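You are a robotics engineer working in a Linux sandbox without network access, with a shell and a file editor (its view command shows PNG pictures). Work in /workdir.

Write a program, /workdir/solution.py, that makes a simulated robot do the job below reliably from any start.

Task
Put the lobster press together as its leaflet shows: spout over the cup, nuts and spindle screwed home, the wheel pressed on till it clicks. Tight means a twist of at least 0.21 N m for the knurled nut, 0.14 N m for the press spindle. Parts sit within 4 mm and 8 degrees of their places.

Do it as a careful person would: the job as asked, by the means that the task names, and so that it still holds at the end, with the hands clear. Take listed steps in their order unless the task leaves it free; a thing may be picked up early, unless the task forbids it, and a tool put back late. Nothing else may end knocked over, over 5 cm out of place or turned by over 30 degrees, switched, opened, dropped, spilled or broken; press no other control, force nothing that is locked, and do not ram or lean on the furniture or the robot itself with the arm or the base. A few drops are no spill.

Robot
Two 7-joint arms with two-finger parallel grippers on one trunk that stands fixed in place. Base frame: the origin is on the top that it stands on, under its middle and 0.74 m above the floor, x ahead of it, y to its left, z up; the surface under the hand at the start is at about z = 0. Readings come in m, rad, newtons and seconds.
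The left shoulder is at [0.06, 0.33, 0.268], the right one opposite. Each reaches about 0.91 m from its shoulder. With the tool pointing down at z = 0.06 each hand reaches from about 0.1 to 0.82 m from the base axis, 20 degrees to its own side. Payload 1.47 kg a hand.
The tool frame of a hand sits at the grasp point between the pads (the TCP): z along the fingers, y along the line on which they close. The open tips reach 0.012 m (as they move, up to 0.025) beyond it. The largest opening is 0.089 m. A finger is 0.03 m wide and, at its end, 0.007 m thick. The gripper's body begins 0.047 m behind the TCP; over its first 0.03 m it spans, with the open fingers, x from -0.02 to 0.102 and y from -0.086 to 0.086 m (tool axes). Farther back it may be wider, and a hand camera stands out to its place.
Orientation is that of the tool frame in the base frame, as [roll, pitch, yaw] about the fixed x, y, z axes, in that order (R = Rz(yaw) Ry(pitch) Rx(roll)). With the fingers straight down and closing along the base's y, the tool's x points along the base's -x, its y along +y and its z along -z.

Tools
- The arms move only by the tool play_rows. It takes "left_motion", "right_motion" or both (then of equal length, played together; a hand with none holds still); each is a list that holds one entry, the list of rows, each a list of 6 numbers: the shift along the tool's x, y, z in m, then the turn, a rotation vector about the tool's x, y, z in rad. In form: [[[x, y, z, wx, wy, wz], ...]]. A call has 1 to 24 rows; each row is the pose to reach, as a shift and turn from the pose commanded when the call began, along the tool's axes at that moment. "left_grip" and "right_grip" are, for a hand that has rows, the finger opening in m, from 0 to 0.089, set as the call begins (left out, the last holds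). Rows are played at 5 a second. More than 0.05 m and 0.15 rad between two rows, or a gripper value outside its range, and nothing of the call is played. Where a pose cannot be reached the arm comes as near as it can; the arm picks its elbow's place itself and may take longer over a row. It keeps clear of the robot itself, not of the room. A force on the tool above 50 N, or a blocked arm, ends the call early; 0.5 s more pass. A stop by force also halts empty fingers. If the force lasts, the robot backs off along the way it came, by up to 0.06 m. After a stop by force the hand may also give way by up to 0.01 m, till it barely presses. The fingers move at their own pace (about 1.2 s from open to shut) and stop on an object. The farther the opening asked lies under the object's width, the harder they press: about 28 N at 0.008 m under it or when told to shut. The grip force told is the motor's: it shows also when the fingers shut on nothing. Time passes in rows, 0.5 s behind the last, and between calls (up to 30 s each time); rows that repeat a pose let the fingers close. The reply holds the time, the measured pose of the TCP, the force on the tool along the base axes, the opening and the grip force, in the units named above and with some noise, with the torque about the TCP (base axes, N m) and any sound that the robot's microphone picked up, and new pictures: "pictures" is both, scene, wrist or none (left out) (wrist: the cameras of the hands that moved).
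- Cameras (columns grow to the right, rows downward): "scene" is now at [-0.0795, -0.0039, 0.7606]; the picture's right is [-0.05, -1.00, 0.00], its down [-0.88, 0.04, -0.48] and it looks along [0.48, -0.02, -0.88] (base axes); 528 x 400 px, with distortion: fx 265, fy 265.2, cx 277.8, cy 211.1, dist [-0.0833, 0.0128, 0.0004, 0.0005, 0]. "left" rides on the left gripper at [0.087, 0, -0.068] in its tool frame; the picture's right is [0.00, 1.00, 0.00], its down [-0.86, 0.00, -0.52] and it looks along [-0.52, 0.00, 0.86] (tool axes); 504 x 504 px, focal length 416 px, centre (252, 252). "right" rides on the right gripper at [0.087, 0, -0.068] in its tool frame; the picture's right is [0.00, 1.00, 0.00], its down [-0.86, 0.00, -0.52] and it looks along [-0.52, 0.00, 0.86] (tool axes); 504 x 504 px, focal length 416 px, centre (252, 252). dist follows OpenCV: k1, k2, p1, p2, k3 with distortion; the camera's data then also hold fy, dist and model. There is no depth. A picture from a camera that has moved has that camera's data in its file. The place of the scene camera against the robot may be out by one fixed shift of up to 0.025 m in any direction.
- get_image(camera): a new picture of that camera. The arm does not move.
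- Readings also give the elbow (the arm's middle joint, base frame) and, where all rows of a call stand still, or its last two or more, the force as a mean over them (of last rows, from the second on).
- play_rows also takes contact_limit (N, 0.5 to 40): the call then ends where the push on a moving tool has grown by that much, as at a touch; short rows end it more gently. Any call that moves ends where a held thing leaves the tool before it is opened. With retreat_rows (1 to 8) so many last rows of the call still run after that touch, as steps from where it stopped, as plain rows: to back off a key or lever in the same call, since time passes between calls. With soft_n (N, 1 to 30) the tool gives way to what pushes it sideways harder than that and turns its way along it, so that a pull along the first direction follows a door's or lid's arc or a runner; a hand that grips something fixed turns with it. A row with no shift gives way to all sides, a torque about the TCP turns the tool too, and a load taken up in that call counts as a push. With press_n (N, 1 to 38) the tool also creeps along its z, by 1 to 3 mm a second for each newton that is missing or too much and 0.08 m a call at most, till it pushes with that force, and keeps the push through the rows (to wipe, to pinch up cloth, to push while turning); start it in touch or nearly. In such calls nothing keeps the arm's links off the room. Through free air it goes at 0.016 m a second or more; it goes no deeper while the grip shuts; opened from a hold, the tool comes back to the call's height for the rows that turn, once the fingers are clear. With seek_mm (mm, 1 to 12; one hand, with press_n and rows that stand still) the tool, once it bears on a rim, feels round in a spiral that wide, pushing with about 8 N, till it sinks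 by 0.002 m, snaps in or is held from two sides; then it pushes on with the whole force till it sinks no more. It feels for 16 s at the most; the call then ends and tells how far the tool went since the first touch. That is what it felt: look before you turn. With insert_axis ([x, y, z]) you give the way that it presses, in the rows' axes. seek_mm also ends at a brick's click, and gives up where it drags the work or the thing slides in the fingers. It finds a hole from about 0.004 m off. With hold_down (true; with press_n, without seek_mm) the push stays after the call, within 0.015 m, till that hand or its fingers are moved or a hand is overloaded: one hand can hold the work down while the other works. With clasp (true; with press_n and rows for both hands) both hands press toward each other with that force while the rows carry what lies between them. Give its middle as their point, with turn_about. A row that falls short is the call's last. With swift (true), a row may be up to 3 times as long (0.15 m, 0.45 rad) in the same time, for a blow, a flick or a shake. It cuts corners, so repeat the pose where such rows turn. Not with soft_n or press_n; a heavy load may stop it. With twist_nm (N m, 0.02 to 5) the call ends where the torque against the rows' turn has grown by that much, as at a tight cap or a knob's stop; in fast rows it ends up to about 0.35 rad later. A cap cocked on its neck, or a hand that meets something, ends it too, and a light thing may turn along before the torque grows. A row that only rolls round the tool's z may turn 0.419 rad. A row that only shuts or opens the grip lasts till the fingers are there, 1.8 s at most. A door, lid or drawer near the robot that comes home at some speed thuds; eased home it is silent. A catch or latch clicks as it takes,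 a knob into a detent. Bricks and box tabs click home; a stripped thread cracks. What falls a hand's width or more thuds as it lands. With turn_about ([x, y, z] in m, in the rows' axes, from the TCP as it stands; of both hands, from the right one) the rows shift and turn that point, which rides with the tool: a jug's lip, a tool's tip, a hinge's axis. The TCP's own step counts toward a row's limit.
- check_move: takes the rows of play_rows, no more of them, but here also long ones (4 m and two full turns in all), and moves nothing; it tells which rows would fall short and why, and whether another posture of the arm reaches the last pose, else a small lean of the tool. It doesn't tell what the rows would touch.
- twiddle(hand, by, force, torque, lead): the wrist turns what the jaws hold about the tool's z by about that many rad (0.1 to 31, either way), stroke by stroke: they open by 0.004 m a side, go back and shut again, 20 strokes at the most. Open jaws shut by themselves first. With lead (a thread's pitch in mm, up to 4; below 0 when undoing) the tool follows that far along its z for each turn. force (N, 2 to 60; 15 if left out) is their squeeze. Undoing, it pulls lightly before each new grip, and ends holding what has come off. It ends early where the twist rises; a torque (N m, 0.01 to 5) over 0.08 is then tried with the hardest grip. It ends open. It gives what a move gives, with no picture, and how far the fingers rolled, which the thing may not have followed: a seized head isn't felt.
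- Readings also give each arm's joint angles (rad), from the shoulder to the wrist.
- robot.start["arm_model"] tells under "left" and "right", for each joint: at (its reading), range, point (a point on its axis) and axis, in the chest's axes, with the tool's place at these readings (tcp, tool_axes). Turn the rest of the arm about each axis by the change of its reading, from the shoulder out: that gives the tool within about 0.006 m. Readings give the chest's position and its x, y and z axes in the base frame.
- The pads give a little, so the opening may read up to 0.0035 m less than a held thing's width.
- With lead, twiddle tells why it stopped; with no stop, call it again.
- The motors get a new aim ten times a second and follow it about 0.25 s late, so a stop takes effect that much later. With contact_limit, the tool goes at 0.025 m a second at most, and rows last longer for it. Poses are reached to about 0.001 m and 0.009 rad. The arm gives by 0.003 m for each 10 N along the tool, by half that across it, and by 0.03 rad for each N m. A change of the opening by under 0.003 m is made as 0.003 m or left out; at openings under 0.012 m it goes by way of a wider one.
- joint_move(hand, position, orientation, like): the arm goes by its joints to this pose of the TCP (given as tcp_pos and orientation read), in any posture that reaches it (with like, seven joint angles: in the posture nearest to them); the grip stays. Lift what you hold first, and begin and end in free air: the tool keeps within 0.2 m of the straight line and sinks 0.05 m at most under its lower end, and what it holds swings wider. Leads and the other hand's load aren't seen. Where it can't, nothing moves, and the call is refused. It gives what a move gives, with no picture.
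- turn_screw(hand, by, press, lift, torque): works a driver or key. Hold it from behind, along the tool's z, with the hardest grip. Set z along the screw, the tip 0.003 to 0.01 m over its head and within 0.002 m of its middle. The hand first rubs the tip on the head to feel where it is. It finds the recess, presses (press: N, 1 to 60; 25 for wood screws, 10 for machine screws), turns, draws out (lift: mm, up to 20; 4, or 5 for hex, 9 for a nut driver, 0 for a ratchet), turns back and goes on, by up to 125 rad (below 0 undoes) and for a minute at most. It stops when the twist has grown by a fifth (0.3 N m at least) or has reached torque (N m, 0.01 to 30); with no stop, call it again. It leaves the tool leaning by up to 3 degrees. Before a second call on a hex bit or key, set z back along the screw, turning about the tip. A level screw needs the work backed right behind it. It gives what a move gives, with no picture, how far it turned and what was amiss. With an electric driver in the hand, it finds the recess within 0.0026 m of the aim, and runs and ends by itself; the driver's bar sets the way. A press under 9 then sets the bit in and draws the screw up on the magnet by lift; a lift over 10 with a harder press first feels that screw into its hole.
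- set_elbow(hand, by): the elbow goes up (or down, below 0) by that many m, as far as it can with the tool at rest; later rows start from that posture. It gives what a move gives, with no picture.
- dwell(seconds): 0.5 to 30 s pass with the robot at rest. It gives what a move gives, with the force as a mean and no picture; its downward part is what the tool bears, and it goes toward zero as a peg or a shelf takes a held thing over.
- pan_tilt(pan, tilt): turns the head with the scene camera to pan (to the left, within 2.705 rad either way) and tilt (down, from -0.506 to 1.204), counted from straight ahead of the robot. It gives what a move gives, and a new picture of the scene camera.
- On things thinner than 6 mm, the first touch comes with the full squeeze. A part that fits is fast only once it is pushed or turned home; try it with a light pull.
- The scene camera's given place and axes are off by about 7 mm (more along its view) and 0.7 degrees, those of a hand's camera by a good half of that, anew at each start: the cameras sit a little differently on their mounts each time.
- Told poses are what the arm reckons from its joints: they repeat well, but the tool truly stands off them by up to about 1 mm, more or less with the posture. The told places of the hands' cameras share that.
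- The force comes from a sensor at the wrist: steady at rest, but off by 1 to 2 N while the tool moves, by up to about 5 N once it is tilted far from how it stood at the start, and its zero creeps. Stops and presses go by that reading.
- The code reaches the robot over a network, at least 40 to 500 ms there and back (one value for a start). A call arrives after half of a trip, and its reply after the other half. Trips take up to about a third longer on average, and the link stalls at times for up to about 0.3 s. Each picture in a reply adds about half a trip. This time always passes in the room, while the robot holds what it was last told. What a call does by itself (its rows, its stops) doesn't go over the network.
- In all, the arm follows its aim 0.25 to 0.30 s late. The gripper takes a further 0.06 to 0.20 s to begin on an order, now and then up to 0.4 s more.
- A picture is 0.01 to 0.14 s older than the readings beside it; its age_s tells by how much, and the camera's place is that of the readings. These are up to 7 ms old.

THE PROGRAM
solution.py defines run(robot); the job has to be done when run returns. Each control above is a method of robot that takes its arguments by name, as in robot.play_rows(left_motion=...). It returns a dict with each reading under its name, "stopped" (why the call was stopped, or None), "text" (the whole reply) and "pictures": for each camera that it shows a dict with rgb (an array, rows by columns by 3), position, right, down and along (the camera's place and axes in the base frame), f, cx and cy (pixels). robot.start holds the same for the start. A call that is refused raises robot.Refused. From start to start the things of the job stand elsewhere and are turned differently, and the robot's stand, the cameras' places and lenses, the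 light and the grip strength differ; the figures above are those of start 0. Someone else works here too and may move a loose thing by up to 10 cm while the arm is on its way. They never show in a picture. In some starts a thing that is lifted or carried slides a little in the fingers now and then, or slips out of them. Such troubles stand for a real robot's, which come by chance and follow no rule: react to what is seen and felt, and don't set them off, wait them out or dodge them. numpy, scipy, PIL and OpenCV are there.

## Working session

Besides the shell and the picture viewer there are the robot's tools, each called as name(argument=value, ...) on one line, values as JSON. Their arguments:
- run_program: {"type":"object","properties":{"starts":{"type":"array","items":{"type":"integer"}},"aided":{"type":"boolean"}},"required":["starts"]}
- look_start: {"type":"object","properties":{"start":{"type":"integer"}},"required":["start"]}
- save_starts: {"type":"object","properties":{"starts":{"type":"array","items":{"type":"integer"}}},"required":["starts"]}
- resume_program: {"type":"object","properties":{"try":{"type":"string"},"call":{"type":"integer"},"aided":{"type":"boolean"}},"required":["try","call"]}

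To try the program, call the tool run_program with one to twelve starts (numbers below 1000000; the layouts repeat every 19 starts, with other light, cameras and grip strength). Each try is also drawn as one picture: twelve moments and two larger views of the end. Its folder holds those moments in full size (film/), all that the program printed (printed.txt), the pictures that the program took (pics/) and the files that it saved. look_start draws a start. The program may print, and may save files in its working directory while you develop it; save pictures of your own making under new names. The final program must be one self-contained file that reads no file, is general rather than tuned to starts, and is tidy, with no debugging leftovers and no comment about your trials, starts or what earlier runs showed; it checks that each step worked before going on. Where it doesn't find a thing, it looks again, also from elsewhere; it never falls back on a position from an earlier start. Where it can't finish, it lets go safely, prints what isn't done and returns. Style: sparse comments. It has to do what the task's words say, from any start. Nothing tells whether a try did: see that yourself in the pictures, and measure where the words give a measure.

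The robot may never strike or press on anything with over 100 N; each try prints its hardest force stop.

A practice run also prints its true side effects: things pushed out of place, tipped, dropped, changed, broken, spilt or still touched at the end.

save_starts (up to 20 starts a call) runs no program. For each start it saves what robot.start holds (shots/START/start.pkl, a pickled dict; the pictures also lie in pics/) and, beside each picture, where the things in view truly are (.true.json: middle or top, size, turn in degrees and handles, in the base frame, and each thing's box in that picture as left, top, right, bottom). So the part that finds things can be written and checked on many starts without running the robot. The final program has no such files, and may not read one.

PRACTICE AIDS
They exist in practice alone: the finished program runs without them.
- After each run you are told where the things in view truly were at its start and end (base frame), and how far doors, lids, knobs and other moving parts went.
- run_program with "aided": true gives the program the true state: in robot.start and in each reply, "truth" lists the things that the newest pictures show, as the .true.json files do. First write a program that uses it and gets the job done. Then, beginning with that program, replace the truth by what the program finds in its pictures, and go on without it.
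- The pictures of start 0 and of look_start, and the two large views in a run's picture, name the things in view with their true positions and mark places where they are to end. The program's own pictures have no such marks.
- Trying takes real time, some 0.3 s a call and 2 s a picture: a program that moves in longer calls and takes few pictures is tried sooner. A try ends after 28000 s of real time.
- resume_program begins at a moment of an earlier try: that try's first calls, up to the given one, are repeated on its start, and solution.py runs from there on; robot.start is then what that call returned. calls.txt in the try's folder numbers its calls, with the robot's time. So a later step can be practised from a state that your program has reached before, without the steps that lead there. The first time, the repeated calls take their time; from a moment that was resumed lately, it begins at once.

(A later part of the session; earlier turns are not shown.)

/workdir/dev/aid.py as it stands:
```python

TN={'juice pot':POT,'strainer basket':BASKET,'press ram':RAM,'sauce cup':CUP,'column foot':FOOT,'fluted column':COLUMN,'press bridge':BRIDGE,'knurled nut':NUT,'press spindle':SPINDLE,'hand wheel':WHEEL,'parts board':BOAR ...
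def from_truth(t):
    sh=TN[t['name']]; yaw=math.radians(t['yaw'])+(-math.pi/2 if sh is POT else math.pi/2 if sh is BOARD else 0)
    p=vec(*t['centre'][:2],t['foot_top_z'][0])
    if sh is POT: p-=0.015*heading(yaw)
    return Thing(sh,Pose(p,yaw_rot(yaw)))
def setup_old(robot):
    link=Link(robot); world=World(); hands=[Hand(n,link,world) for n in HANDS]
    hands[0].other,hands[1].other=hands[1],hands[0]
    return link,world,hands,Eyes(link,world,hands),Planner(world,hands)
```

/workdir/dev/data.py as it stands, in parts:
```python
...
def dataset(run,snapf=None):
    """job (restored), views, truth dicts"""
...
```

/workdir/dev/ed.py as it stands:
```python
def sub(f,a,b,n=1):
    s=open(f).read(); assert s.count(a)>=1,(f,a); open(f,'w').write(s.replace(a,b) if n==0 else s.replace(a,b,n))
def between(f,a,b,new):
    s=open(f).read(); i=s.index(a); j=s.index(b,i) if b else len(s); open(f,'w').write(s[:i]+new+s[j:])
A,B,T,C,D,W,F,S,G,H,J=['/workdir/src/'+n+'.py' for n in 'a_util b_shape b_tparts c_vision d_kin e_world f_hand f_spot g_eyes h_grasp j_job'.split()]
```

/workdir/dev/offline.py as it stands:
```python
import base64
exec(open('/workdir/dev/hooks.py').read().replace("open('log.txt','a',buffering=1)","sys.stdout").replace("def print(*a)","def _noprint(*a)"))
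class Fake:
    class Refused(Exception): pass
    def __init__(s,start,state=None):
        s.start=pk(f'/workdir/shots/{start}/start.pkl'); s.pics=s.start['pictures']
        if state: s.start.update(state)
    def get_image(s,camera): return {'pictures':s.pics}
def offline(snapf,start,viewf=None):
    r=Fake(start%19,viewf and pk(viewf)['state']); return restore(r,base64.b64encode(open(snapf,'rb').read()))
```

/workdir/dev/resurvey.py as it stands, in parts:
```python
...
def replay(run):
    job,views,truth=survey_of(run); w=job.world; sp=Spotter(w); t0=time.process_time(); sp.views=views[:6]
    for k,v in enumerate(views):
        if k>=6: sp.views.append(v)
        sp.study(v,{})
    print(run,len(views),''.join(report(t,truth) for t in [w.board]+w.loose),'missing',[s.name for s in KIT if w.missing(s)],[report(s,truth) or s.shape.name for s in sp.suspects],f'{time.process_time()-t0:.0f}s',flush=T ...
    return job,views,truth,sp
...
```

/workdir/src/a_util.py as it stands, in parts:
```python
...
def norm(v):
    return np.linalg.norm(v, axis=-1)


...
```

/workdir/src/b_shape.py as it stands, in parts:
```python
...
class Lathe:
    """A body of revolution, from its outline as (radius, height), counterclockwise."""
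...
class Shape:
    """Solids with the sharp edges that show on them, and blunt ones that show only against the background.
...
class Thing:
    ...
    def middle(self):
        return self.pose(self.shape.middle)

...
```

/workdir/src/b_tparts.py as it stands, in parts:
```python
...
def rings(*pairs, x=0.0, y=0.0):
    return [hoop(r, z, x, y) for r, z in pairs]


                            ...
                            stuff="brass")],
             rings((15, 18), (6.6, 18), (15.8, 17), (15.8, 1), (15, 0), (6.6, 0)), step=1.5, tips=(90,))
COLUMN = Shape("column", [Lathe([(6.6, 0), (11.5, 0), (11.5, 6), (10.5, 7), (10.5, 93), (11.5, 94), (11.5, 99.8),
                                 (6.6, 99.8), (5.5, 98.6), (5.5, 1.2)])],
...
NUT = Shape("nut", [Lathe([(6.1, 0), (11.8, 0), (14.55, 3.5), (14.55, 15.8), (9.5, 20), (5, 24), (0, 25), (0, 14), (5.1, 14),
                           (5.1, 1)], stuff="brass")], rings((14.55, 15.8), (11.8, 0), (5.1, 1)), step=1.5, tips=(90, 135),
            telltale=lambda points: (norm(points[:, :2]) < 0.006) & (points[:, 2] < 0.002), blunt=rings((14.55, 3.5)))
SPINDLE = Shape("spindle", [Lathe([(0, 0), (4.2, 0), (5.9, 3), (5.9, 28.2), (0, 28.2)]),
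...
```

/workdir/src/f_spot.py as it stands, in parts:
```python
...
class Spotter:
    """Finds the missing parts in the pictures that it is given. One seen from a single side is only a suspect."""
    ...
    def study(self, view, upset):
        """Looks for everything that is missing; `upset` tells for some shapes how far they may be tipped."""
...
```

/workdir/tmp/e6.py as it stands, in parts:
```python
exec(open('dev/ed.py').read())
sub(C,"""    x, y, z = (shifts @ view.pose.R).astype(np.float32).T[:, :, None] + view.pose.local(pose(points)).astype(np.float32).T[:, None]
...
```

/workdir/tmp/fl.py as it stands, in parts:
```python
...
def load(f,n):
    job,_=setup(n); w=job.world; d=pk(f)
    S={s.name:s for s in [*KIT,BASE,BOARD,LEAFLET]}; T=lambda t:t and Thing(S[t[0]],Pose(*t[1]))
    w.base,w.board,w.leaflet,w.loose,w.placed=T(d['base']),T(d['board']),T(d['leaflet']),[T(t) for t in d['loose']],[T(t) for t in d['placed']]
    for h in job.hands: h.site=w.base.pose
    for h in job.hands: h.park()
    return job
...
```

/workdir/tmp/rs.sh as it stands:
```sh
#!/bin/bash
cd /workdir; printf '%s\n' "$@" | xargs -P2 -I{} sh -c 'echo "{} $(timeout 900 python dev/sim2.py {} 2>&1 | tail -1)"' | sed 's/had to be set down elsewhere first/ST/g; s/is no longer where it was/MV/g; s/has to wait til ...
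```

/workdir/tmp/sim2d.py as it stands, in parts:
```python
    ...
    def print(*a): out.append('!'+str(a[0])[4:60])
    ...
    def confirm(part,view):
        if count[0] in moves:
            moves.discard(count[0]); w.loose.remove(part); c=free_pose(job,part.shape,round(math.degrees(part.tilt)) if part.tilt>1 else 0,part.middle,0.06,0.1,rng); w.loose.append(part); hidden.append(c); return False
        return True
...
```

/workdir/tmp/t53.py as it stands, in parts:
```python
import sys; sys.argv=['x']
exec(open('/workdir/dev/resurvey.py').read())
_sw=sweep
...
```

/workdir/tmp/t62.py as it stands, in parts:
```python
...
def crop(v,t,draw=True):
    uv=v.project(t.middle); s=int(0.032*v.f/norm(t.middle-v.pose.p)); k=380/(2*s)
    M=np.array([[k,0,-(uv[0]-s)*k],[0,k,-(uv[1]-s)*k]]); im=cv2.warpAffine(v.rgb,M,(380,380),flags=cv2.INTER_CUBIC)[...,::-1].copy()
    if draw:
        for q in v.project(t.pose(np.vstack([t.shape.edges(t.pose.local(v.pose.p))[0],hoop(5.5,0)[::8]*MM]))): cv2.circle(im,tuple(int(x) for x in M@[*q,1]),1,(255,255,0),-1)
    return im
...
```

```bash
cd /workdir && awk '/== spindle/{f=1} f' runs/041_start18/log.txt | grep -v "^  travel\|unsteady\|swing" | cut -c1-200 | head -90
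```

```text
== spindle left cost 2.062 lean 0.0 True # 520
   confirm [-5.3, -1.9, 0.7] 0.678 [0.6785] 0.523 1.0 88
!! The spindle: lies otherwise than it seemed. # 524
== spindle right cost 5.151 lean 0.6 True # 524
   confirm [-0.7, 0.5, -1.4] 0.673 [0.6946, 0.6419] 0.556 1.0 89
!! The spindle: lies otherwise than it seemed. # 530
!! The spindle: can't be grasped as it lies. # 530
  search views 90 101 cpu 11.362 t 1414.7 [] missing ['spindle']
  search views 102 114 cpu 13.51 t 1487.5 [('spindle', [450.3, -115.5, 27.1], 0.528, 0.669)] missing []
SHOVE? spindle [0.0644, -0.0198, 0.0271] [-0.499, -0.0719, 0.8636]
== shove spindle right [0.4591, -0.1608, 0.0385] [0.4591, -0.0958, 0.0385] # 615
    shoved # 620 t 1514.8 [0.8, -0.0, 0.2] [-4.0, 7.0, -8.0] F [2.8, -2.5, 3.0] gap 0.0 []
!! The spindle: had to be pushed elsewhere first. # 621
  search views 115 117 cpu 4.305 t 1534.0 [('spindle', [519.0, -53.0, 12.9], 1.602, 0.649)] missing []
!! The spindle: can't be grasped as it lies. # 632
  search views 118 120 cpu 3.912 t 1550.6 [('spindle', [518.9, -53.0, 13.0], 1.542, 0.631)] missing []
!! The spindle: can't be grasped as it lies. # 641
  search views 121 130 cpu 11.734 t 1616.5 [('spindle', [518.8, -52.9, 13.3], 1.571, 0.614)] missing []
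SHOVE? spindle [0.133, 0.0427, 0.0133] [-0.3719, 0.9283, -0.0002]
== shove spindle right [0.512, -0.091, 0.0364] [0.5117, 0.124, 0.0364] # 673
    shoved # 679 t 1664.6 [-0.1, 0.2, -0.2] [-1.0, 2.0, 1.0] F [-0.2, -0.5, 1.0] gap 0.0 []
!! The spindle: had to be pushed elsewhere first. # 680
  search views 131 132 cpu 3.212 t 1680.3 [('spindle', [525.1, 137.5, 13.7], 1.571, 0.751)] missing []
== spindle right cost 3.553 lean 1.291 False # 688
   confirm [0.5854, -0.5776, 0.2427] 0.695 [0.6946] 1.652 0.894 133
!! The spindle: lies otherwise than it seemed. # 692
!! The spindle: can't be grasped as it lies. # 692
  search views 134 135 cpu 2.794 t 1707.2 [('spindle', [525.1, 137.6, 13.3], 1.571, 0.672)] missing []
== spindle right cost 3.475 lean 1.29 False # 700
   confirm [0.439, 0.2658, 0.3452] 0.667 [0.6666] 1.571 0.878 136
   confirm [0.0186, -0.1949, 0.0205] 0.62 [0.6554, 0.5793] 1.571 0.867 137
    gripped # 709 t 1730.1 [-2.7, 1.3, 1.8] [-4.0, -3.0, 1.0] F [-5.1, -1.6, 4.7] gap 30.0 []
!! The spindle: the fingers missed it. # 711
SHOVE? spindle [0.1399, 0.2333, 0.0137] [-0.244, 0.9698, -0.0004]
== shove spindle left [0.5297, 0.1745, 0.0493] [0.4963, 0.1187, 0.0493] # 711
    shoved # 718 t 1757.7 [5.8, 9.0, 3.6] [-3.0, -8.0, 0.0] F [0.2, -0.1, 0.2] gap 0.0 ['stopped in row 1']
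!! The spindle: had to be pushed elsewhere first. # 719
  search views 138 140 cpu 6.29 t 1777.0 [('spindle', [507.1, 105.1, 13.9], 1.571, 0.581)] missing []
== spindle left cost 4.045 lean 0.6 True # 730
   confirm [1.1, -0.5, -0.3] 0.679 [0.679] 1.571 1.0 141
   confirm [0.0629, -0.4683, 0.0569] 0.66 [0.6737, 0.6401] 1.612 1.0 142
!! The spindle: lies otherwise than it seemed. # 737
== spindle left cost 4.666 lean 0.6 True # 737
   confirm [-0.0809, 0.021, 0.2578] 0.67 [0.6657, 0.643, 0.6845] 1.612 1.0 143
   confirm [-0.0885, 0.0108, 0.3941] 0.666 [0.6628, 0.6373, 0.6796, 0.6591] 1.612 1.0 144
!! The spindle: lies otherwise than it seemed. # 746
== spindle left cost 4.366 lean 0.6 True # 746
   confirm [0.0169, -0.0489, -0.119] 0.679 [0.6532, 0.6799, 0.6598, 0.6986] 1.611 1.0 145
!! The spindle: lies otherwise than it seemed. # 751
== spindle left cost 4.329 lean 1.0 True # 751
   confirm [-0.0095, 0.1673, 0.5044] 0.682 [0.6906, 0.6532, 0.7187, 0.638] 1.607 1.0 146
!! The spindle: lies otherwise than it seemed. # 756
SHOVE? spindle [0.1224, 0.1999, 0.0148] [-0.6953, 0.7178, -0.0365]
== shove spindle left [0.5174, 0.1206, 0.05] [0.4569, 0.0967, 0.05] # 756
    shoved # 762 t 1848.4 [1.7, -2.1, 4.6] [-5.0, -15.0, 0.0] F [2.0, -1.8, 8.0] gap 0.0 []
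!! The spindle: had to be pushed elsewhere first. # 763
  search views 147 149 cpu 6.902 t 1869.6 [('spindle', [465.9, 90.2, 13.4], 1.655, 0.638)] missing []
== spindle right cost 3.869 lean 0.6 True # 775
   confirm [0.6658, 0.2936, 0.2308] 0.68 [0.6799] 1.571 1.0 150
   confirm [0.2625, -0.3549, 0.8307] 0.675 [0.6826, 0.6588] 1.611 1.0 151
!! The spindle: lies otherwise than it seemed. # 783
== spindle left cost 3.237 lean 1.0 True # 783
   confirm [-0.1213, 0.1708, -0.5146] 0.617 [0.6569, 0.5697, 0.612] 1.572 1.0 152
   confirm [0.0072, 0.016, -0.0499] 0.589 [0.6564, 0.5673, 0.6119, 0.509] 1.571 1.0 153
    gripped # 794 t 1908.0 [-0.6, -0.4, -0.2] [2.0, 2.0, 6.0] F [0.0, -0.2, 0.5] gap 27.6 []
   inhand [0.5598, 0.0521, 0.3917] [-0.5466, -0.5825, 0.834] 0.492 6.11 154
   inhand [-0.9, -0.1, 1.4] [2.5, 32.3, -4.1] 0.576 16.54 154
   TRUE-before [0.9777, 0.5304, -0.1313] TRUE-est [1.9, 0.6, -1.6] tilt true 2 est 2.0
    entered # 802 t 1921.8 [0.4, -0.7, 8.3] [-0.0, 2.0, -0.0] F [0.4, -1.2, -0.6] gap 27.6 []
    slid # 804 t 1923.9 [-0.2, -1.1, 2.3] [-2.0, 6.0, -6.0] F [0.0, -3.0, -1.0] gap 27.6 ['stopped in row 3']
   inspect [-0.2, -0.2, 1.8] 0.004 0.592 0.837 155
    twiddle # 816 t 1991.7 [0.1, -0.5, 1.0] [0.0, 0.0, 0.0] F [-0.5, -0.1, 0.5] gap 41.5 ['fingers rolled: 14.992', 'strokes: 6']
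    twiddle # 818 t 2045.3 [-0.4, -0.3, -0.6] [0.0, 0.0, 0.0] F [-0.4, 0.0, 0.5] gap 41.5 ['fingers rolled: 14.992', 'strokes: 6']
    twiddle # 822 t 2094.8 [-0.9, 0.3, 0.7] [0.0, 0.0, 0.0] F [-0.3, -0.4, 0.9] gap 41.5 ['fingers rolled: 7.627', 'strokes: 5', 'stopped: the twist at the wrist rose to the torque asked for']
    twiddle # 825 t 2108.8 [-0.1, -0.1, 1.5] [0.0, 0.0, 0.0] F [-0.3, -0.5, 0.3] gap 41.5 ['fingers rolled: 0.017', 'strokes: 2', 'stopped: the twist at the wrist rose to the torque asked for']
   inspect [0.5, -0.3, 1.1] 0.002 0.724 0.971 156
== wheel right cost 0.346 lean 0.0 True # 827
   confirm [-0.2487, 0.151, -0.198] 0.807 [0.8073] 0.111 1.0 157
   confirm [0.0368, -0.0667, 0.1616] 0.801 [0.796, 0.8023] 0.103 0.968 158
    gripped # 837 t 2126.8 [0.5, -0.3, 0.5] [4.0, 1.0, 7.0] F [-0.3, -0.4, 0.4] gap 23.6 []
   inhand [0.2256, -0.0431, -0.2887] [-0.4, 2.0, -0.3] 0.812 101.638 159
   inhand [0.2735, -0.0517, -0.3516] [-1.1, 4.5, -1.6] 0.817 104.342 159
   TRUE-before [0.5, -0.3, -1.1] TRUE-est [0.3126, -0.2587, -0.8562] tilt true 1 est 0.6
    entered # 845 t 2138.8 [0.0, 0.2, 4.3] [-2.0, -3.0, 2.0] F [0.0, -0.4, -0.6] gap 23.6 []
    slid # 846 t 2140.6 [0.2, 0.2, 0.7] [-2.0, -1.0, 2.0] F [-0.4, -0.7, 1.0] gap 23.6 ['stopped in row 5']
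   inspect [-0.2538, 0.1549, 0.2392] 0.005 0.781 1.0 160
    press 20 # 857 t 2155.6 [0.2, 0.4, 0.7] [-1.0, -7.0, -3.0] F [-8.4, -5.9, 19.6] gap 0.0 []
  call 858 play_rows t 2158.2 None snap
    press 30 # 858 t 2158.2 [0.4, 0.1, -0.1] [-1.0, -7.0, -3.0] F [-13.6, -9.2, 29.9] gap 0.0 ['heard: snap']
   inspect [-0.2339, -0.3495, -0.7281] 0.008 0.689 0.581 162
```

```bash
cd /workdir && cat > tmp/n1.py <<'EOF'
import pickle,numpy as np
from PIL import Image
ims=[]
for k in (64,65,66,67,68,72,73,74,75,76,84,85,89,90):
    d=pickle.load(open(f'runs/041_start16/v{k:03d}.pkl','rb'))
    for t in d['truth'] or []:
        if t['name']=='knurled nut' and abs(t.get('tilt',0) or 0)>140:
            print(k,t['centre'],t.get('tilt'),t.get('size'),t.get('box'))
            b=t['box']; cx,cy=(b[0]+b[2])/2,(b[1]+b[3])/2; r=max(b[2]-b[0],b[3]-b[1])*0.9
            ims.append(Image.fromarray(d['rgb']).crop((cx-r,cy-r,cx+r,cy+r)).resize((200,200),Image.LANCZOS))
M=Image.new('RGB',(200*7,400)); [M.paste(im,(200*(i%7),200*(i//7))) for i,im in enumerate(ims[:14])]; M.save('tmp/n1.png')
EOF
python tmp/n1.py; sed -n 118,160p src/b_shape.py; sed -n 196,243p src/b_shape.py
```

```text
64 [0.386, -0.196, 0.013] 180 [0.029, 0.029, 0.025] None

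    def corners(self):
        return self.frame([np.where([i & 1, i & 2, i & 4], self.high - self.rounding, self.low + self.rounding)
                           for i in range(8)])

    def lines(self):
        c = self.corners() / MM
        return [c[[i, i | bit]] for i in range(8) for bit in (1, 2, 4) if not i & bit]

    def contour(self, eye, step):
        for line in self.lines() if self.rounding else ():
            for points, along in Tube(line, self.rounding / MM).contour(eye, step):
                if self.distance(points[len(points) // 2]) > -1e-6:
                    yield points, along

    def skin(self, step):
        grid = np.stack(np.meshgrid(*(np.linspace(a, b, 2 + int((b - a) / step))
                                      for a, b in zip(self.low, self.high))), -1).reshape(-1, 3)
        return [self.frame(grid[(np.isclose(grid, self.low) | np.isclose(grid, self.high)).any(1)])]


class Shape:
    """Solids with the sharp edges that show on them, and blunt ones that show only against the background.
    Turning it by `period` about z changes nothing; tipped about x by any of `tips` (degrees) it also lies still.
    `telltale` picks the edges that must show."""

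    def __init__(self, name, solids, lines, period=0.0, step=2.0, tips=(), telltale=None, blunt=()):
        self.name, self.solids, self.period, self.step = name, solids, period, step * MM
        self.tips, self.telltale = tips, telltale
        self.lines = [np.array(line, float) * MM for line in lines]
        self.creases = [spaced(line, self.step) for line in self.lines]
        self.blunt = [spaced(line * MM, self.step) for line in blunt]
        self.skins = [np.vstack(list(s.skin(2.5 * self.step))) for s in solids if not s.hole]
        self.skin = np.vstack(self.skins)
        thin = slice(None, None, max(1, len(self.skin) // 160))
        self.dots = self.skin[thin]
        self.stuffs = np.repeat([s.stuff for s in solids if not s.hole], [len(s) for s in self.skins])[thin]
        self.middle = (self.skin.min(0) + self.skin.max(0)) / 2
        if period < 4:
            self.middle[:2] = 0
        self.size = norm(self.skin - self.middle).max()
        self.sketches = {}

            t = t + np.maximum(d, 1.5 * MM)
            keep = (d >= -0.3 * MM) & (t < last[open_])
            open_, t = open_[keep], t[keep]
        return hidden

    def edges(self, eye):
        """Visible edge points and their directions, in the shape's own frame."""
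        pieces = self.creases + [piece for s in self.solids for piece in s.contour(eye, self.step)]
        for points, along in self.blunt:
            outermost = self.distance(points + 1.5 * MM * unit(points - eye)) > -0.35 * MM
            pieces.append((points[outermost], along[outermost]))
        points, along = (np.vstack(x) for x in zip(*pieces))
        seen = ~self.hides(points, eye)
        return points[seen], along[seen]

    def sketch(self, eye):
        """A few of the edges seen from about this direction."""
        key = tuple(np.round(7 * unit(eye - self.middle)).astype(int))
        if key not in self.sketches:
            points, along = self.edges(self.middle + max(0.4, 3.5 * self.size) * unit(vec(*key) + 0.01))
            some = np.linspace(0, len(points) - 1, min(len(points), 72)).astype(int)
            self.sketches[key] = points[some], along[some]
        return self.sketches[key]


class Thing:
    def __init__(self, shape, pose, score=0.0):
        self.shape, self.pose, self.score = shape, pose, score
        self.close_views, self.restaged = [], False

    @property
    def middle(self):
        return self.pose(self.shape.middle)

    @property
    def dots(self):
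        return self.pose(self.shape.dots)

    @property
    def tilt(self):
        return angle(self.pose.axis, UP)

    def distance(self, points):
        return self.shape.distance(self.pose.local(points))

    def hides(self, points, eye):
        return self.shape.hides(self.pose.local(points), self.pose.local(eye))
Traceback (most recent call last):
  File "/workdir/tmp/n1.py", line 9, in <module>
    b=t['box']; cx,cy=(b[0]+b[2])/2,(b[1]+b[3])/2; r=max(b[2]-b[0],b[3]-b[1])*0.9
      ~^^^^^^^
KeyError: 'box'
```

View /workdir/tmp/n1.png

```text
The path /workdir/tmp/n1.png does not exist. Please provide a valid path.
```

```bash
cd /workdir && cat > tmp/n1.py <<'EOF'
import pickle,numpy as np
from PIL import Image
ims=[]
for k in (64,65,66,67,68,72,73,74,75,76,84,85,89,90):
    d=pickle.load(open(f'runs/041_start16/v{k:03d}.pkl','rb'))
    for t in d['truth'] or []:
        if t['name']=='knurled nut' and abs(t.get('tilt',0) or 0)>140:
            print(k,t['centre'],t.get('tilt'))
            q=np.array(t['centre'])-d['position']; z=q@np.array(d['along']); cx=d['cx']+d['f']*(q@np.array(d['right']))/z; cy=d['cy']+d['f']*(q@np.array(d['down']))/z; r=d['f']*0.03/z
            ims.append(Image.fromarray(d['rgb']).crop((cx-r,cy-r,cx+r,cy+r)).resize((200,200),Image.LANCZOS))
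M=Image.new('RGB',(200*7,400)); [M.paste(im,(200*(i%7),200*(i//7))) for i,im in enumerate(ims[:14])]; M.save('tmp/n1.png')
EOF
python tmp/n1.py; grep -n "def fit" -A48 src/c_vision.py; cat dev/resurvey.py | head -50
```

```text
64 [0.386, -0.196, 0.013] 180
65 [0.386, -0.196, 0.013] 180
66 [0.386, -0.196, 0.013] 180
67 [0.386, -0.196, 0.013] 180
68 [0.386, -0.196, 0.013] 180
72 [0.429, 0.258, 0.013] 180
73 [0.429, 0.258, 0.013] 180
74 [0.429, 0.258, 0.013] 180
75 [0.429, 0.258, 0.013] 180
76 [0.429, 0.258, 0.013] 180
84 [0.427, 0.258, 0.013] 180
85 [0.427, 0.258, 0.013] 180
89 [0.397, 0.314, 0.013] 180
90 [0.397, 0.314, 0.013] 180
184:def fit(views, shape, pose, loose, width=5.0, others=(), frame=np.eye(3), about=None):
185-    """Lays a shape on the edges in the views; `loose` is the expected error in the frame's six directions."""
186-    about = pose(shape.middle) if about is None else about
187-    basis = np.kron(np.eye(2), frame) * loose
188-    x = np.zeros(6)
189-    for spreads in ([0.6 * width, 0.45 * width, 0.3 * width], [0.35 * width, 1.5, 1.2], [1.0, 0.8, 0.8]):
190-        now = nudged(pose, about, basis @ x)
191-        traces = [Trace(v, shape, now, math.ceil(2.2 * spreads[0] + 1), others) for v in views]
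192-        probes = [nudged(pose, about, basis @ (x + 0.01 * e)) for e in np.eye(6)]
193-        slopes = [np.stack([t.shift(p) for p in probes], 1) / 0.01 for t in traces]
194-        x = settle(traces, slopes, x, np.repeat(spreads, 2))
195-    thing = Thing(shape, nudged(pose, about, basis @ x))
196-    weights, supports = np.array([(t.weight.sum(), t.weight @ t.support(thing.pose)) for t in traces]).T
197-    thing.score, thing.scores = supports.sum() / (weights.sum() + 2), supports / (weights + 2)
198-    thing.evidence = (supports - 0.45 * weights).sum()
199-    if shape in (NUT, WHEEL):
200-        thing.evidence += 0.25 * weights @ [dark_bore(view, thing.pose, others) for view in views]
201-    if shape.telltale:
202-        marks = np.concatenate([t.support(thing.pose)[shape.telltale(t.points)] for t in traces])
203-        if len(marks) > 5:
204-            thing.score = min(thing.score, 0.15 + marks.sum() / (len(marks) + 2))
205-    thing.seen = sum(len(t.points) for t in traces) / max(1, sum(t.total for t in traces))
206-    return thing
207-
208-
209-def scan(view, votes, pose, edges, shifts):
210-    """For each shift of the posed edges, how much the votes speak for them."""
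211-    points, along = edges
212-    _, rows, columns = votes.shape
213-    tangent = view.project(pose(points + 1e-3 * along)) - view.project(pose(points))
214-    weight = np.minimum(norm(tangent) / (norm(tangent).max() * 0.7), 1).astype(np.float32)
215-    layer = np.round(np.arctan2(tangent[:, 0], -tangent[:, 1]) * 8 / math.pi).astype(np.int32) % 8
216-    places = view.pose.local(pose(points)).astype(np.float32)
217-    x, y, z = (shifts @ view.pose.R).astype(np.float32).T[:, :, None] + places.T[:, None]
218-    scale = view.f / np.maximum(z, 0.01)
219-    u = np.clip(x * scale + float(view.centre[0] + 0.5), 0, columns - 1).astype(np.int32)
220-    v = np.clip(y * scale + float(view.centre[1] + 0.5), 0, rows - 1).astype(np.int32)
221-    return votes.ravel()[(layer * rows + v) * columns + u] @ weight / weight.sum()
222-
223-
224-def sweep(view, shape, rests, centre, reach, free, slack=2, count=3, floor=None):
225-    """Slides a shape over the bench in each resting pose; gives the poses with the most edges behind them."""
226-    votes = view.votes(slack) * free
227-    cell = 1.1 * slack * norm(view.pose.p - centre) / view.f
228-    side = min(40, math.ceil(2 * reach / cell))
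229-    spread = (np.arange(side) - (side - 1) / 2) * cell
230-    square = np.stack(np.meshgrid(spread, spread, [0.0]), -1).reshape(-1, 3)
231-    tiles = math.ceil(2 * reach / (side * cell) - 0.01)
232-    found = []
# replays the survey of runs: resurvey.py run...
exec(open('/workdir/dev/data.py').read())
def report(f,truth):
    m=f.middle if f.shape is not POT else f.pose((0,0,.033))
    near=min(truth,key=lambda t:norm(tcentre(t)-m)+((TN[t['name']] is BOARD)!=(f.shape is BOARD))); d=tcentre(near)-m
    ok=TN[near['name']] is f.shape and norm(d)<0.0045 and abs(math.degrees(f.tilt)-near['tilt'])<5
    return '' if ok and f.score>0.62 else f"{f.shape.name} {f.score:.2f}"+('; ' if ok else f" BAD tilt {math.degrees(f.tilt):.0f}/{near['tilt']} {(d*1000).round(1)} {near['name']}; ")
def survey_of(run):
    d='/workdir/runs/'+run; first=int(sorted(glob.glob(d+'/s[0-9]*.pkl'))[0][-7:-4]); n=int(run.split('start')[1])
    job,more=offline(d+f'/s{first:03d}.pkl',n%19); views=[]; truth={}; H={h.name:h for h in job.hands}
    for f in sorted(glob.glob(d+'/v*.pkl')):
        c=pk(f); h=H[c['hand']]
        if c['call']>first: break
        job.link.state.update(c['state']); v=View(c,h.pose@h.mount); v.mount_on(h.pose,h.mount,h.gap); v.n=int(f[-7:-4]); v.robot=h.other.body()+h.trunk(); views.append(v)
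        for t in c.get('truth') or []:
            if t['name'] in TN: truth[(t['name'],tuple(t['centre']))]=t
    job.world.loose=[]; job.world.board=None
    return job,views,list(truth.values())
def replay(run):
    job,views,truth=survey_of(run); w=job.world; sp=Spotter(w); t0=time.process_time(); sp.views=views[:6]
    for k,v in enumerate(views):
        if k>=6: sp.views.append(v)
        sp.study(v,{})
    print(run,len(views),''.join(report(t,truth) for t in [w.board]+w.loose),'missing',[s.name for s in KIT if w.missing(s)],[report(s,truth) or s.shape.name for s in sp.suspects],f'{time.process_time()-t0:.0f}s',flush=True)
    return job,views,truth,sp
for run in sys.argv[1:]: replay(run)
```

View /workdir/tmp/n1.png

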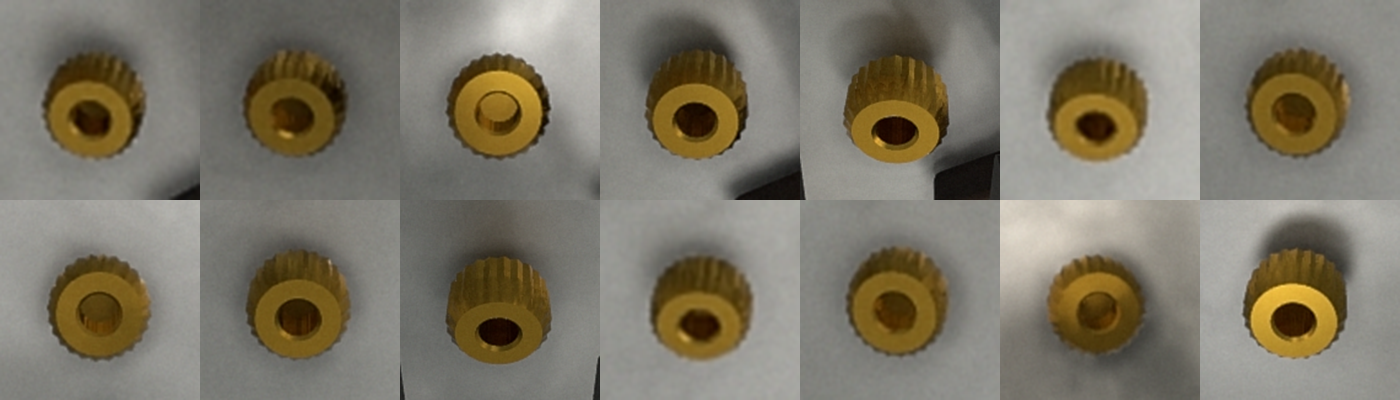

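```bash
cd /workdir && cp -r src tmp/src_bak13 && python - <<'EOF'
exec(open('dev/ed.py').read())
sub(T,"step=1.5, tips=(90, 135),\n            telltale","step=1.5,\n            tips=(90, 135, 180), telltale")
EOF
grep -n "^NUT" -A3 src/b_tparts.py | awk '{print length($0)": "$0}'; grep -n "def dark_bore" -A14 src/c_vision.py; cat dev/data.py | head -30; for d in runs/*; do if ls $d/v001.pkl >/dev/null 2>&1 && ls $d/s[0-9]*.pkl >/dev/null 2>&1; then echo -n "$(basename $d) "; fi; done
```

```text
128: 71:NUT = Shape("nut", [Lathe([(6.1, 0), (11.8, 0), (14.55, 3.5), (14.55, 15.8), (9.5, 20), (5, 24), (0, 25), (0, 14), (5.1, 14),
110: 72-                           (5.1, 1)], stuff="brass")], rings((14.55, 15.8), (11.8, 0), (5.1, 1)), step=1.5,
142: 73-            tips=(90, 135, 180), telltale=lambda points: (norm(points[:, :2]) < 0.006) & (points[:, 2] < 0.002), blunt=rings((14.55, 3.5)))
91: 74-SPINDLE = Shape("spindle", [Lathe([(0, 0), (4.2, 0), (5.9, 3), (5.9, 28.2), (0, 28.2)]),
174:def dark_bore(view, pose, others):
175-    """Above zero if a bore shows darker than the bottom face round it, below zero if it should but doesn't."""
176-    points = pose(np.vstack([hoop(r, 0)[::10] for r in (3.2, 8.6)]) * MM)
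177-    hidden = angle(-pose.axis, view.pose.p - pose.p) > 1.15 or not view.shows(points).all()
178-    if hidden or any(other.hides(points, view.pose.p).any() for other in others):
179-        return 0.0
180-    bore, face = np.median(sample(view.light, view.project(points).reshape(2, -1, 2)), 1)
181-    return np.clip(math.log((face + 8) / (bore + 8)), 0, 0.9) - 0.35
182-
183-
184-def fit(views, shape, pose, loose, width=5.0, others=(), frame=np.eye(3), about=None):
185-    """Lays a shape on the edges in the views; `loose` is the expected error in the frame's six directions."""
186-    about = pose(shape.middle) if about is None else about
187-    basis = np.kron(np.eye(2), frame) * loose
188-    x = np.zeros(6)
exec(open('/workdir/dev/all.py').read()); exec(open('/workdir/dev/pnp.py').read()); exec(open('/workdir/dev/offline.py').read()); exec(open('/workdir/dev/aid.py').read())
def dataset(run,snapf=None):
    """job (restored), views, truth dicts"""
    d=f'/workdir/runs/{run}'; n=int(run.split('start')[1])
    job,more=offline(snapf or sorted(glob.glob(d+'/s*.pkl'))[0],n%19); views=[]; truth={}
    H={h.name:h for h in job.hands}
    for f in sorted(glob.glob(d+'/v*.pkl')):
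        c=pk(f); h=H[c['hand']]; job.link.state.update(c['state']); job.link.state['pictures']={h.name:c}
        v=View(c,h.pose@h.mount); v.mount_on(h.pose,h.mount,h.gap); v.hand=h.name; v.n=int(f[-7:-4]); v.state=c['state']; v.held=c.get('held'); v.truth=c.get('truth')
        v.robot=h.other.body()+Balls(h.arm.balls(h.q[None])[:,TRUNK_BALLS],h.arm.radii[TRUNK_BALLS]); views.append(v)
        for t in c.get('truth') or []:
            if t['name'] in TN: truth[(t['name'],tuple(t['centre']))]=t
    return job,views,list(truth.values())
def tcentre(t):
    p=vec(*t['centre'])
    if TN[t['name']] is POT: p-=0.015*heading(math.radians(t['yaw'])-math.pi/2)
    return p
SURVEYS=['016_start1','016_start2']+[f'017_start{i}' for i in (24,25,28,31,32,35)]
012_start0 013_start0 015_start0 016_start1 016_start2 017_start24 017_start25 017_start28 017_start31 017_start32 017_start35 020_start0 021_start1 021_start12 021_start13 021_start15 021_start16 021_start2 021_start4 021_start8 021_start9 023_start12 023_start16 023_start5 024_start10 024_start11 024_start12 024_start14 024_start17 024_start18 024_start2 024_start3 024_start6 024_start7 024_start8 024_start9 027_start11 027_start18 027_start38 027_start39 027_start42 027_start43 027_start45 027_start51 027_start53 027_start54 027_start56 027_start7 028_start57 028_start59 028_start60 028_start62 028_start63 028_start65 028_start66 028_start67 028_start69 028_start71 028_start73 028_start74 029_start0 029_start1 029_start10 029_start11 029_start14 029_start17 029_start2 029_start3 029_start4 029_start5 029_start6 029_start7 031_start67 031_start69 031_start71 031_start74 031_start77 031_start79 031_start80 031_start82 031_start84 031_start87 031_start91 031_start93 034_start102 034_start104 034_start106 034_start108 034_start111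 034_start69 034_start74 034_start88 034_start93 034_start95 034_start97 034_start98 035_start0 035_start10 035_start11 035_start13 035_start14 035_start16 035_start17 035_start2 035_start3 035_start5 035_start7 035_start9 036_start19 036_start20 036_start21 036_start22 036_start23 036_start26 036_start27 036_start29 036_start30 036_start33 036_start34 036_start36 039_start126 039_start69 041_start1 041_start11 041_start12 041_start16 041_start18 041_start2 041_start5 041_start8 
```

```bash
cd /workdir && python - <<'EOF'
exec(open('dev/ed.py').read())
between(T,'NUT = Shape(','SPINDLE = Shape','''NUT = Shape("nut", [Lathe([(6.1, 0), (11.8, 0), (14.55, 3.5), (14.55, 15.8), (9.5, 20), (5, 24), (0, 25), (0, 14), (5.1, 14),
                           (5.1, 1)], stuff="brass")],
            rings((14.55, 15.8), (11.8, 0), (5.1, 1)), step=1.5, tips=(90, 135, 180), blunt=rings((14.55, 3.5)),
            telltale=lambda points: (norm(points[:, :2]) < 0.006) & (points[:, 2] < 0.002))
''')
EOF
cat > tmp/n2.py <<'EOF'
exec(open('/workdir/dev/data.py').read())
job,views,truth=dataset('041_start16',sorted(glob.glob('/workdir/runs/041_start16/s[0-9]*.pkl'))[0]); w=job.world
snaps=sorted(glob.glob('/workdir/runs/041_start16/s[0-9]*.pkl'))
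job2,_=offline('/workdir/runs/041_start16/s376.pkl',16); w=job2.world
keep=[t for t in w.loose if not(t.shape is NUT and abs(t.middle[1]+0.195)<0.01 and t.middle[0]>0.38)]; print(len(w.loose),len(keep))
for pair in ((64,65),(72,73),(84,85),(87,88),(92,93)):
    w.loose=list(keep); sp=Spotter(w)
    for v in views:
        if v.n in pair: sp.views.append(v); sp.study(v,{NUT:NUT.tips})
    new=[t for t in w.loose if t not in keep]
    print(pair,[(t.shape.name,t.middle.round(4),round(t.tilt,2),round(t.score,2)) for t in new+sp.suspects])
    if pair in((64,65),(72,73),(92,93)) and new:
        for v in views:
            if v.n in range(pair[1]+1,pair[1]+4): print('   confirm',job2.eyes.confirm(new[0],v),new[0].middle.round(4),round(new[0].tilt,2))
EOF
python tmp/n2.py 2>&1 | tail -30; tmp/rs.sh 16.9.nut.180 3.9.nut.180
```

```text
4 3
(64, 65) [('nut', array([ 0.3869, -0.1958,  0.0118]), 3.14, np.float64(0.77))]
   confirm [-0.536, -0.0734, 0.5095] 0.633 [0.7005] 3.141 1.0 66
   confirm True [ 0.3863 -0.1958  0.0123] 3.14
   confirm [0.2181, -0.0674, -0.1862] 0.593 [0.678, 0.7189] 3.141 1.0 67
   confirm True [ 0.3866 -0.1959  0.0121] 3.14
   confirm [0.1051, 0.034, -0.6709] 0.618 [0.6743, 0.6678, 0.6686] 3.141 1.0 68
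   confirm True [ 0.3867 -0.1959  0.0114] 3.14
(72, 73) [('nut', array([0.4292, 0.2585, 0.0123]), 3.14, np.float64(0.78))]
   confirm [0.2913, -0.0005, -0.1804] 0.475 [0.6172] 3.141 1.0 74
   confirm True [0.4295 0.2585 0.0121] 3.14
   confirm [-0.0199, -0.0055, 0.249] 0.455 [0.6147, 0.657] 3.141 1.0 75
   confirm True [0.4295 0.2585 0.0124] 3.14
   confirm [0.0472, -0.1421, -0.2828] 0.538 [0.6109, 0.6311, 0.7081] 3.141 1.0 76
   confirm True [0.4295 0.2583 0.0121] 3.14
(84, 85) [('nut', array([0.4267, 0.259 , 0.0124]), 3.14, np.float64(0.76))]
(87, 88) [('nut', array([0.3966, 0.3141, 0.012 ]), 3.14, np.float64(0.83))]
(92, 93) [('nut', array([0.397 , 0.3139, 0.0121]), 3.14, np.float64(0.74))]
   confirm [-0.3361, 0.509, 0.2987] 0.502 [0.674] 3.141 1.0 94
   confirm True [0.3967 0.3144 0.0124] 3.14
   confirm [-0.1244, -0.0363, 0.5283] 0.536 [0.6579, 0.7414] 3.141 1.0 95
   confirm True [0.3966 0.3144 0.0129] 3.14
   confirm [-0.0808, -0.132, -0.2826] 0.577 [0.6306, 0.7297, 0.7409] 3.141 1.0 96
   confirm True [0.3965 0.3143 0.0126] 3.14
3.9.nut.180 3 9 ok | foot l2.9 l0.8 !foot: MV. foot l3.2 l0.6 6s; foot l1.2 !foot: ST. foot l3.3 l0.6 13s; nut r0.2 !nut: DROP180 [  72. -427.]. nut r0.8 2s; nut r2.1 l0.8 !nut: MV. !nut: ST. nut l4.0 l0.8 nut r4.8 l0.8 25s; whee l0.0 !wheel: ST. whee r0.2 1s; | cpu 58
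16.9.nut.180 16 9 ok | foot r3.9 l0.3 !foot: ST. foot l3.4 l0.6 10s; brid r2.4 l0.5 !bridge: MV. brid r4.0 l0.6 2s; nut l0.5 !nut: MV. nut l0.8 !nut: DROP180 [  53. -231.]. nut l2.4 l0.4 6s; spin r2.7 l1.0 !nut: WAIT spindle is moved. nut r3.2 l0.8 !nut: ST. nut r3.3 l0.2 nut l2.7 l0.6 nut l3.0 l0.6 41s; | cpu 83
```

```bash
cd /workdir && ls runs | grep -E "^(036|034|031|041|028)_" | timeout 570 xargs -P2 -n4 python dev/resurvey.py > tmp/resurvey_180.txt 2>&1; cut -c1-220 tmp/resurvey_180.txt
```

```text
028_start57 9  missing [] [] 27s
028_start63 9 wheel 0.56;  missing ['nut'] ['nut'] 33s
028_start59 9  missing [] [] 30s
028_start65 9  missing [] [] 29s
028_start60 8  missing [] [] 22s
028_start66 11 column 0.62;  missing [] [] 25s
028_start62 8 wheel 0.64 BAD tilt 14/13 [ 1.  -3.9 -2.2] hand wheel; cup 0.61;  missing ['column'] [] 17s
028_start69 9  missing [] [] 26s
028_start67 18 column 0.55; bridge 0.61;  missing [] [] 37s
028_start71 8  missing [] [] 28s
031_start67 10 column 0.54;  missing [] [] 35s
028_start73 9 column 0.61;  missing ['bridge'] ['bridge 0.61; '] 28s
031_start69 9  missing [] [] 25s
028_start74 9 wheel 0.61;  missing [] [] 14s
031_start71 8  missing [] [] 25s
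031_start77 9  missing [] [] 29s
031_start74 9 wheel 0.61;  missing [] [] 14s
031_start79 8  missing [] [] 20s
031_start84 9 pot 0.61; wheel 0.60; column 0.59;  missing [] [] 32s
031_start80 10  missing [] [] 25s
031_start87 10 pot 0.55;  missing [] [] 24s
031_start82 18 pot 0.61; column 0.55; wheel 0.55;  missing [] [] 30s
031_start91 9  missing [] [] 28s
031_start93 8  missing ['nut'] ['nut'] 20s
034_start102 9  missing [] [] 33s
034_start104 9 column 0.60;  missing [] [] 23s
034_start111 10  missing [] [] 29s
034_start69 9  missing [] [] 21s
034_start106 11  missing [] [] 26s
034_start74 9 wheel 0.61;  missing [] [] 17s
034_start108 13  missing [] [] 30s
034_start88 9  missing [] [] 29s
034_start93 9 board 0.62; pot 0.60; column 0.57; column 0.61;  missing [] [] 25s
036_start19 15  missing [] [] 29s
034_start95 9  missing [] [] 26s
036_start20 16 column 0.55; spindle 0.55 BAD tilt 75/74 [ 1.4 -4.1 -1.5] press spindle;  missing [] [] 35s
034_start97 11 column 0.62; nut 0.60 BAD tilt 44/14 [-21.2 -11.8   1.7] hand wheel;  missing [] [] 30s
036_start21 10 pot 0.61;  missing [] [] 24s
034_start98 8 column 0.60;  missing [] [] 24s
036_start22 14  missing [] [] 25s
036_start23 38  missing [] [] 32s
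```

```bash
cd /workdir && cat dev/all.py; cat > tmp/rsv_old.py <<'EOF'
import sys
runs=sys.argv[1:]; sys.argv=sys.argv[:1]
exec(open('/workdir/dev/resurvey.py').read())
NUT.tips=(90,135)
for r in runs: replay(r)
EOF
(python tmp/rsv_old.py 028_start63 031_start93 036_start20 & python tmp/rsv_old.py 034_start97 028_start62 028_start73; wait) | cut -c1-200
```

```text
exec(open('/workdir/dev/viz.py').read())
for _f in sorted(glob.glob('/workdir/src/*.py')): exec(compile(open(_f).read(),_f,'exec'),globals())
TN={'juice pot':'pot','strainer basket':'basket','press ram':'ram','sauce cup':'cup','column foot':'foot','fluted column':'column','press bridge':'bridge','knurled nut':'nut','press spindle':'spindle','hand wheel':'wheel','lobster press leaflet':'leaflet','parts board':'board'}
def truth_of(i):
    seen={}
    for c in ['scene','left','right']:
        for t in json.load(open(f'/workdir/shots/{i}/pics/000_{c}.true.json'))['things']: seen[(t['name'],tuple(t['centre']))]=t
    return list(seen.values())
034_start97 11 column 0.62; nut 0.60 BAD tilt 44/14 [-21.2 -11.8   1.7] hand wheel;  missing [] [] 30s
028_start63 9 wheel 0.56;  missing ['nut'] ['nut'] 32s
028_start62 8 wheel 0.64 BAD tilt 14/13 [ 1.  -3.9 -2.2] hand wheel; cup 0.61;  missing ['column'] [] 17s
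031_start93 8  missing ['nut'] ['nut'] 20s
028_start73 9 column 0.61;  missing ['bridge'] ['bridge 0.61; '] 29s
036_start20 16 column 0.55; spindle 0.55 BAD tilt 75/74 [ 1.4 -4.1 -1.5] press spindle;  missing [] [] 34s
```

```bash
cd /workdir && tail -12 runs/041_start16/log.txt | cut -c1-200; grep -n "inspect" runs/041_start16/log.txt | head -8 | cut -c1-160; echo; awk '/FORCED DROP nut/{f=1} f' runs/041_start8/log.txt | grep -v "^  travel\|unsteady\|swing\|twiddle" | cut -c1-200 | head -42
```

```text
   inhand [0.035, -0.0854, -0.5492] [-4.4, 5.6, -1.4] 0.611 40.638 148
   TRUE-before [-1.6, -0.2, -0.8] TRUE-est [-1.5, -0.1, -0.3] tilt true 0 est 0.4
    entered # 914 t 2300.4 [-0.5, 0.0, 4.5] [-2.0, -0.0, -3.0] F [-0.1, -0.5, -1.1] gap 23.4 []
    slid # 915 t 2302.5 [-0.6, -0.1, 0.2] [-2.0, -0.0, -3.0] F [-0.2, -0.4, 0.0] gap 23.4 ['stopped in row 5']
   inspect [-0.5513, -0.2015, 0.0203] 0.011 0.721 1.0 149
  swing 919 None [0.0831, 0.0003, -0.082, -0.0028, -0.0026, 0.0022, 0.0015]
  call 924 play_rows t 2318.2 None snap
    press 20 # 924 t 2318.2 [0.4, -0.5, -0.8] [-3.0, -3.0, -3.0] F [-6.9, 8.6, 21.2] gap 0.0 ['heard: snap']
  swing 926 None [-0.0532, 0.0032, 0.05, -0.0023, 0.0102, 0.0014, -0.0044]
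   inspect [-0.6, -1.3, -1.7] 0.09 0.657 0.573 151
   inspect [-0.5, -1.3, -0.2] 0.003 0.694 0.939 152
!! The press is put together. # 934
19:   inspect [0.7, -1.2, -0.2] 0.001 0.761 0.952 14
29:   inspect [0.5601, 0.5223, -0.3945] 0.003 0.656 1.0 19
40:   inspect [0.8849, -0.041, -0.4885] 0.003 0.708 0.781 23
58:   inspect [2.1, -2.1, -0.5] 0.003 0.664 0.601 27
86:   inspect [0.1778, -0.4549, -0.1151] 0.004 0.77 0.939 38
106:   inspect [-0.2442, -0.1565, 0.0765] 0.004 0.73 0.943 45
116:   inspect [0.543, -0.4912, 0.2794] 0.002 0.734 0.914 49
126:   inspect [-0.2063, -0.1376, -0.0241] 0.002 0.683 0.919 53

FORCED DROP nut [0.1039, -0.0211, 0.0911]
!! The nut: was dropped on purpose. # 332
  search views 60 61 cpu 2.471 t 746.1 [('nut', [425.8, 77.1, 12.4], 0.0, 0.713)] missing []
== nut left cost 0.917 lean 0.0 True # 339
   confirm [0.0389, -0.1181, -0.5421] 0.76 [0.7599] 0.0 1.0 62
   confirm [-0.06, -0.1407, -0.8378] 0.738 [0.7417, 0.7205] 0.0 1.0 63
    gripped # 353 t 775.5 [-0.0, -0.3, 0.8] [-4.0, -1.0, 1.0] F [-0.1, -0.1, 0.4] gap 28.3 []
   inhand [0.1224, 0.0301, -0.3513] [0.004, 0.4594, 0.001] 0.65 17.169 64
   inhand [0.2374, 0.0538, -0.4315] [-0.1, 13.1, -0.0] 0.671 18.74 64
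   TRUE-before [-0.7, 0.8, -1.5] TRUE-est [-0.8, 0.8, -1.1] tilt true 0 est 0.1
    entered # 362 t 792.2 [0.7, 0.2, -0.2] [2.0, -2.0, -0.0] F [0.3, 0.0, 0.3] gap 28.1 ['stopped in row 6']
   inspect [0.3488, -0.0409, -0.5025] 0.001 0.707 1.0 65
   inspect [0.4019, -0.7782, -0.4461] 0.001 0.741 1.0 66
== nut left cost 1.662 lean 0.0 True # 383
   confirm [-0.7249, -0.3102, -0.5522] 0.827 [0.827] 0.0 1.0 67
   confirm [0.1438, 0.0785, -0.4725] 0.769 [0.7915, 0.7334] 0.0 1.0 68
!! The nut: the hand met something. # 391
== nut left cost 2.611 lean 0.0 True # 391
   confirm [-0.3, 1.1, 0.5] 0.771 [0.771] 0.0 1.0 69
   confirm [-0.0354, -0.1022, -0.165] 0.751 [0.7706, 0.7183] 0.0 1.0 70
!! The nut: the fingers met something. # 400
== nut right cost 2.767 lean 0.0 True # 400
   confirm [0.9, -1.0, 0.1] 0.775 [0.775] 0.0 1.0 71
   confirm [0.0213, 0.0565, -0.5231] 0.741 [0.7688, 0.7027] 0.0 1.0 72
    gripped # 411 t 1040.3 [-0.2, -0.2, -0.1] [1.0, -6.0, -4.0] F [-0.5, -0.5, 0.3] gap 28.8 []
   inhand [0.3053, 0.0845, -0.7606] [-0.0272, 0.4815, -0.0032] 0.626 15.019 73
   inhand [1.0, 0.1, -1.6] [0.5, 16.8, -0.0] 0.672 18.594 73
   TRUE-before [0.7, -0.0, -1.3] TRUE-est [0.4072, -0.0994, -0.5792] tilt true 0 est 0.4
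    entered # 422 t 1058.8 [0.4, -0.1, -0.3] [-2.0, -3.0, 0.0] F [-0.8, -0.9, 0.8] gap 28.8 ['stopped in row 6']
   inspect [0.4922, 0.219, -0.6205] 0.001 0.808 1.0 74
   inspect [0.5521, 0.3489, 0.277] 0.002 0.624 1.0 75
== spindle right cost 0.052 lean 0.0 True # 445
   confirm [0.6881, 0.3302, 0.1905] 0.798 [0.7984] 0.0 1.0 76
   confirm [0.0083, 0.1236, -0.2118] 0.7 [0.7598, 0.6398] 0.0 1.0 77
    gripped # 454 t 1361.6 [0.3, -0.7, -0.1] [-2.0, 7.0, 3.0] F [-0.5, -0.5, 1.0] gap 27.6 []
   inhand [-0.4173, 0.1872, -0.154] [1.0, 0.2, 0.0] 0.631 20.573 78
   inhand [-1.2, 0.1, 0.3] [4.4, -6.4, 0.0] 0.65 23.059 78
   TRUE-before [-1.6, 0.4, -0.0] TRUE-est [-1.2, 0.2, 0.1] tilt true 0 est 0.3
    entered # 464 t 1378.2 [0.3, -0.3, 8.2] [2.0, 4.0, 2.0] F [-0.2, -0.5, -0.5] gap 27.6 []
    slid # 466 t 1381.4 [0.2, 0.4, 1.7] [2.0, 2.0, 2.0] F [-0.1, -0.4, 1.0] gap 27.1 ['stopped in row 5']
   inspect [-0.1, 0.4, 1.2] 0.001 0.628 0.993 79
   inspect [0.2796, -0.0532, 0.578] 0.002 0.728 0.964 80
```

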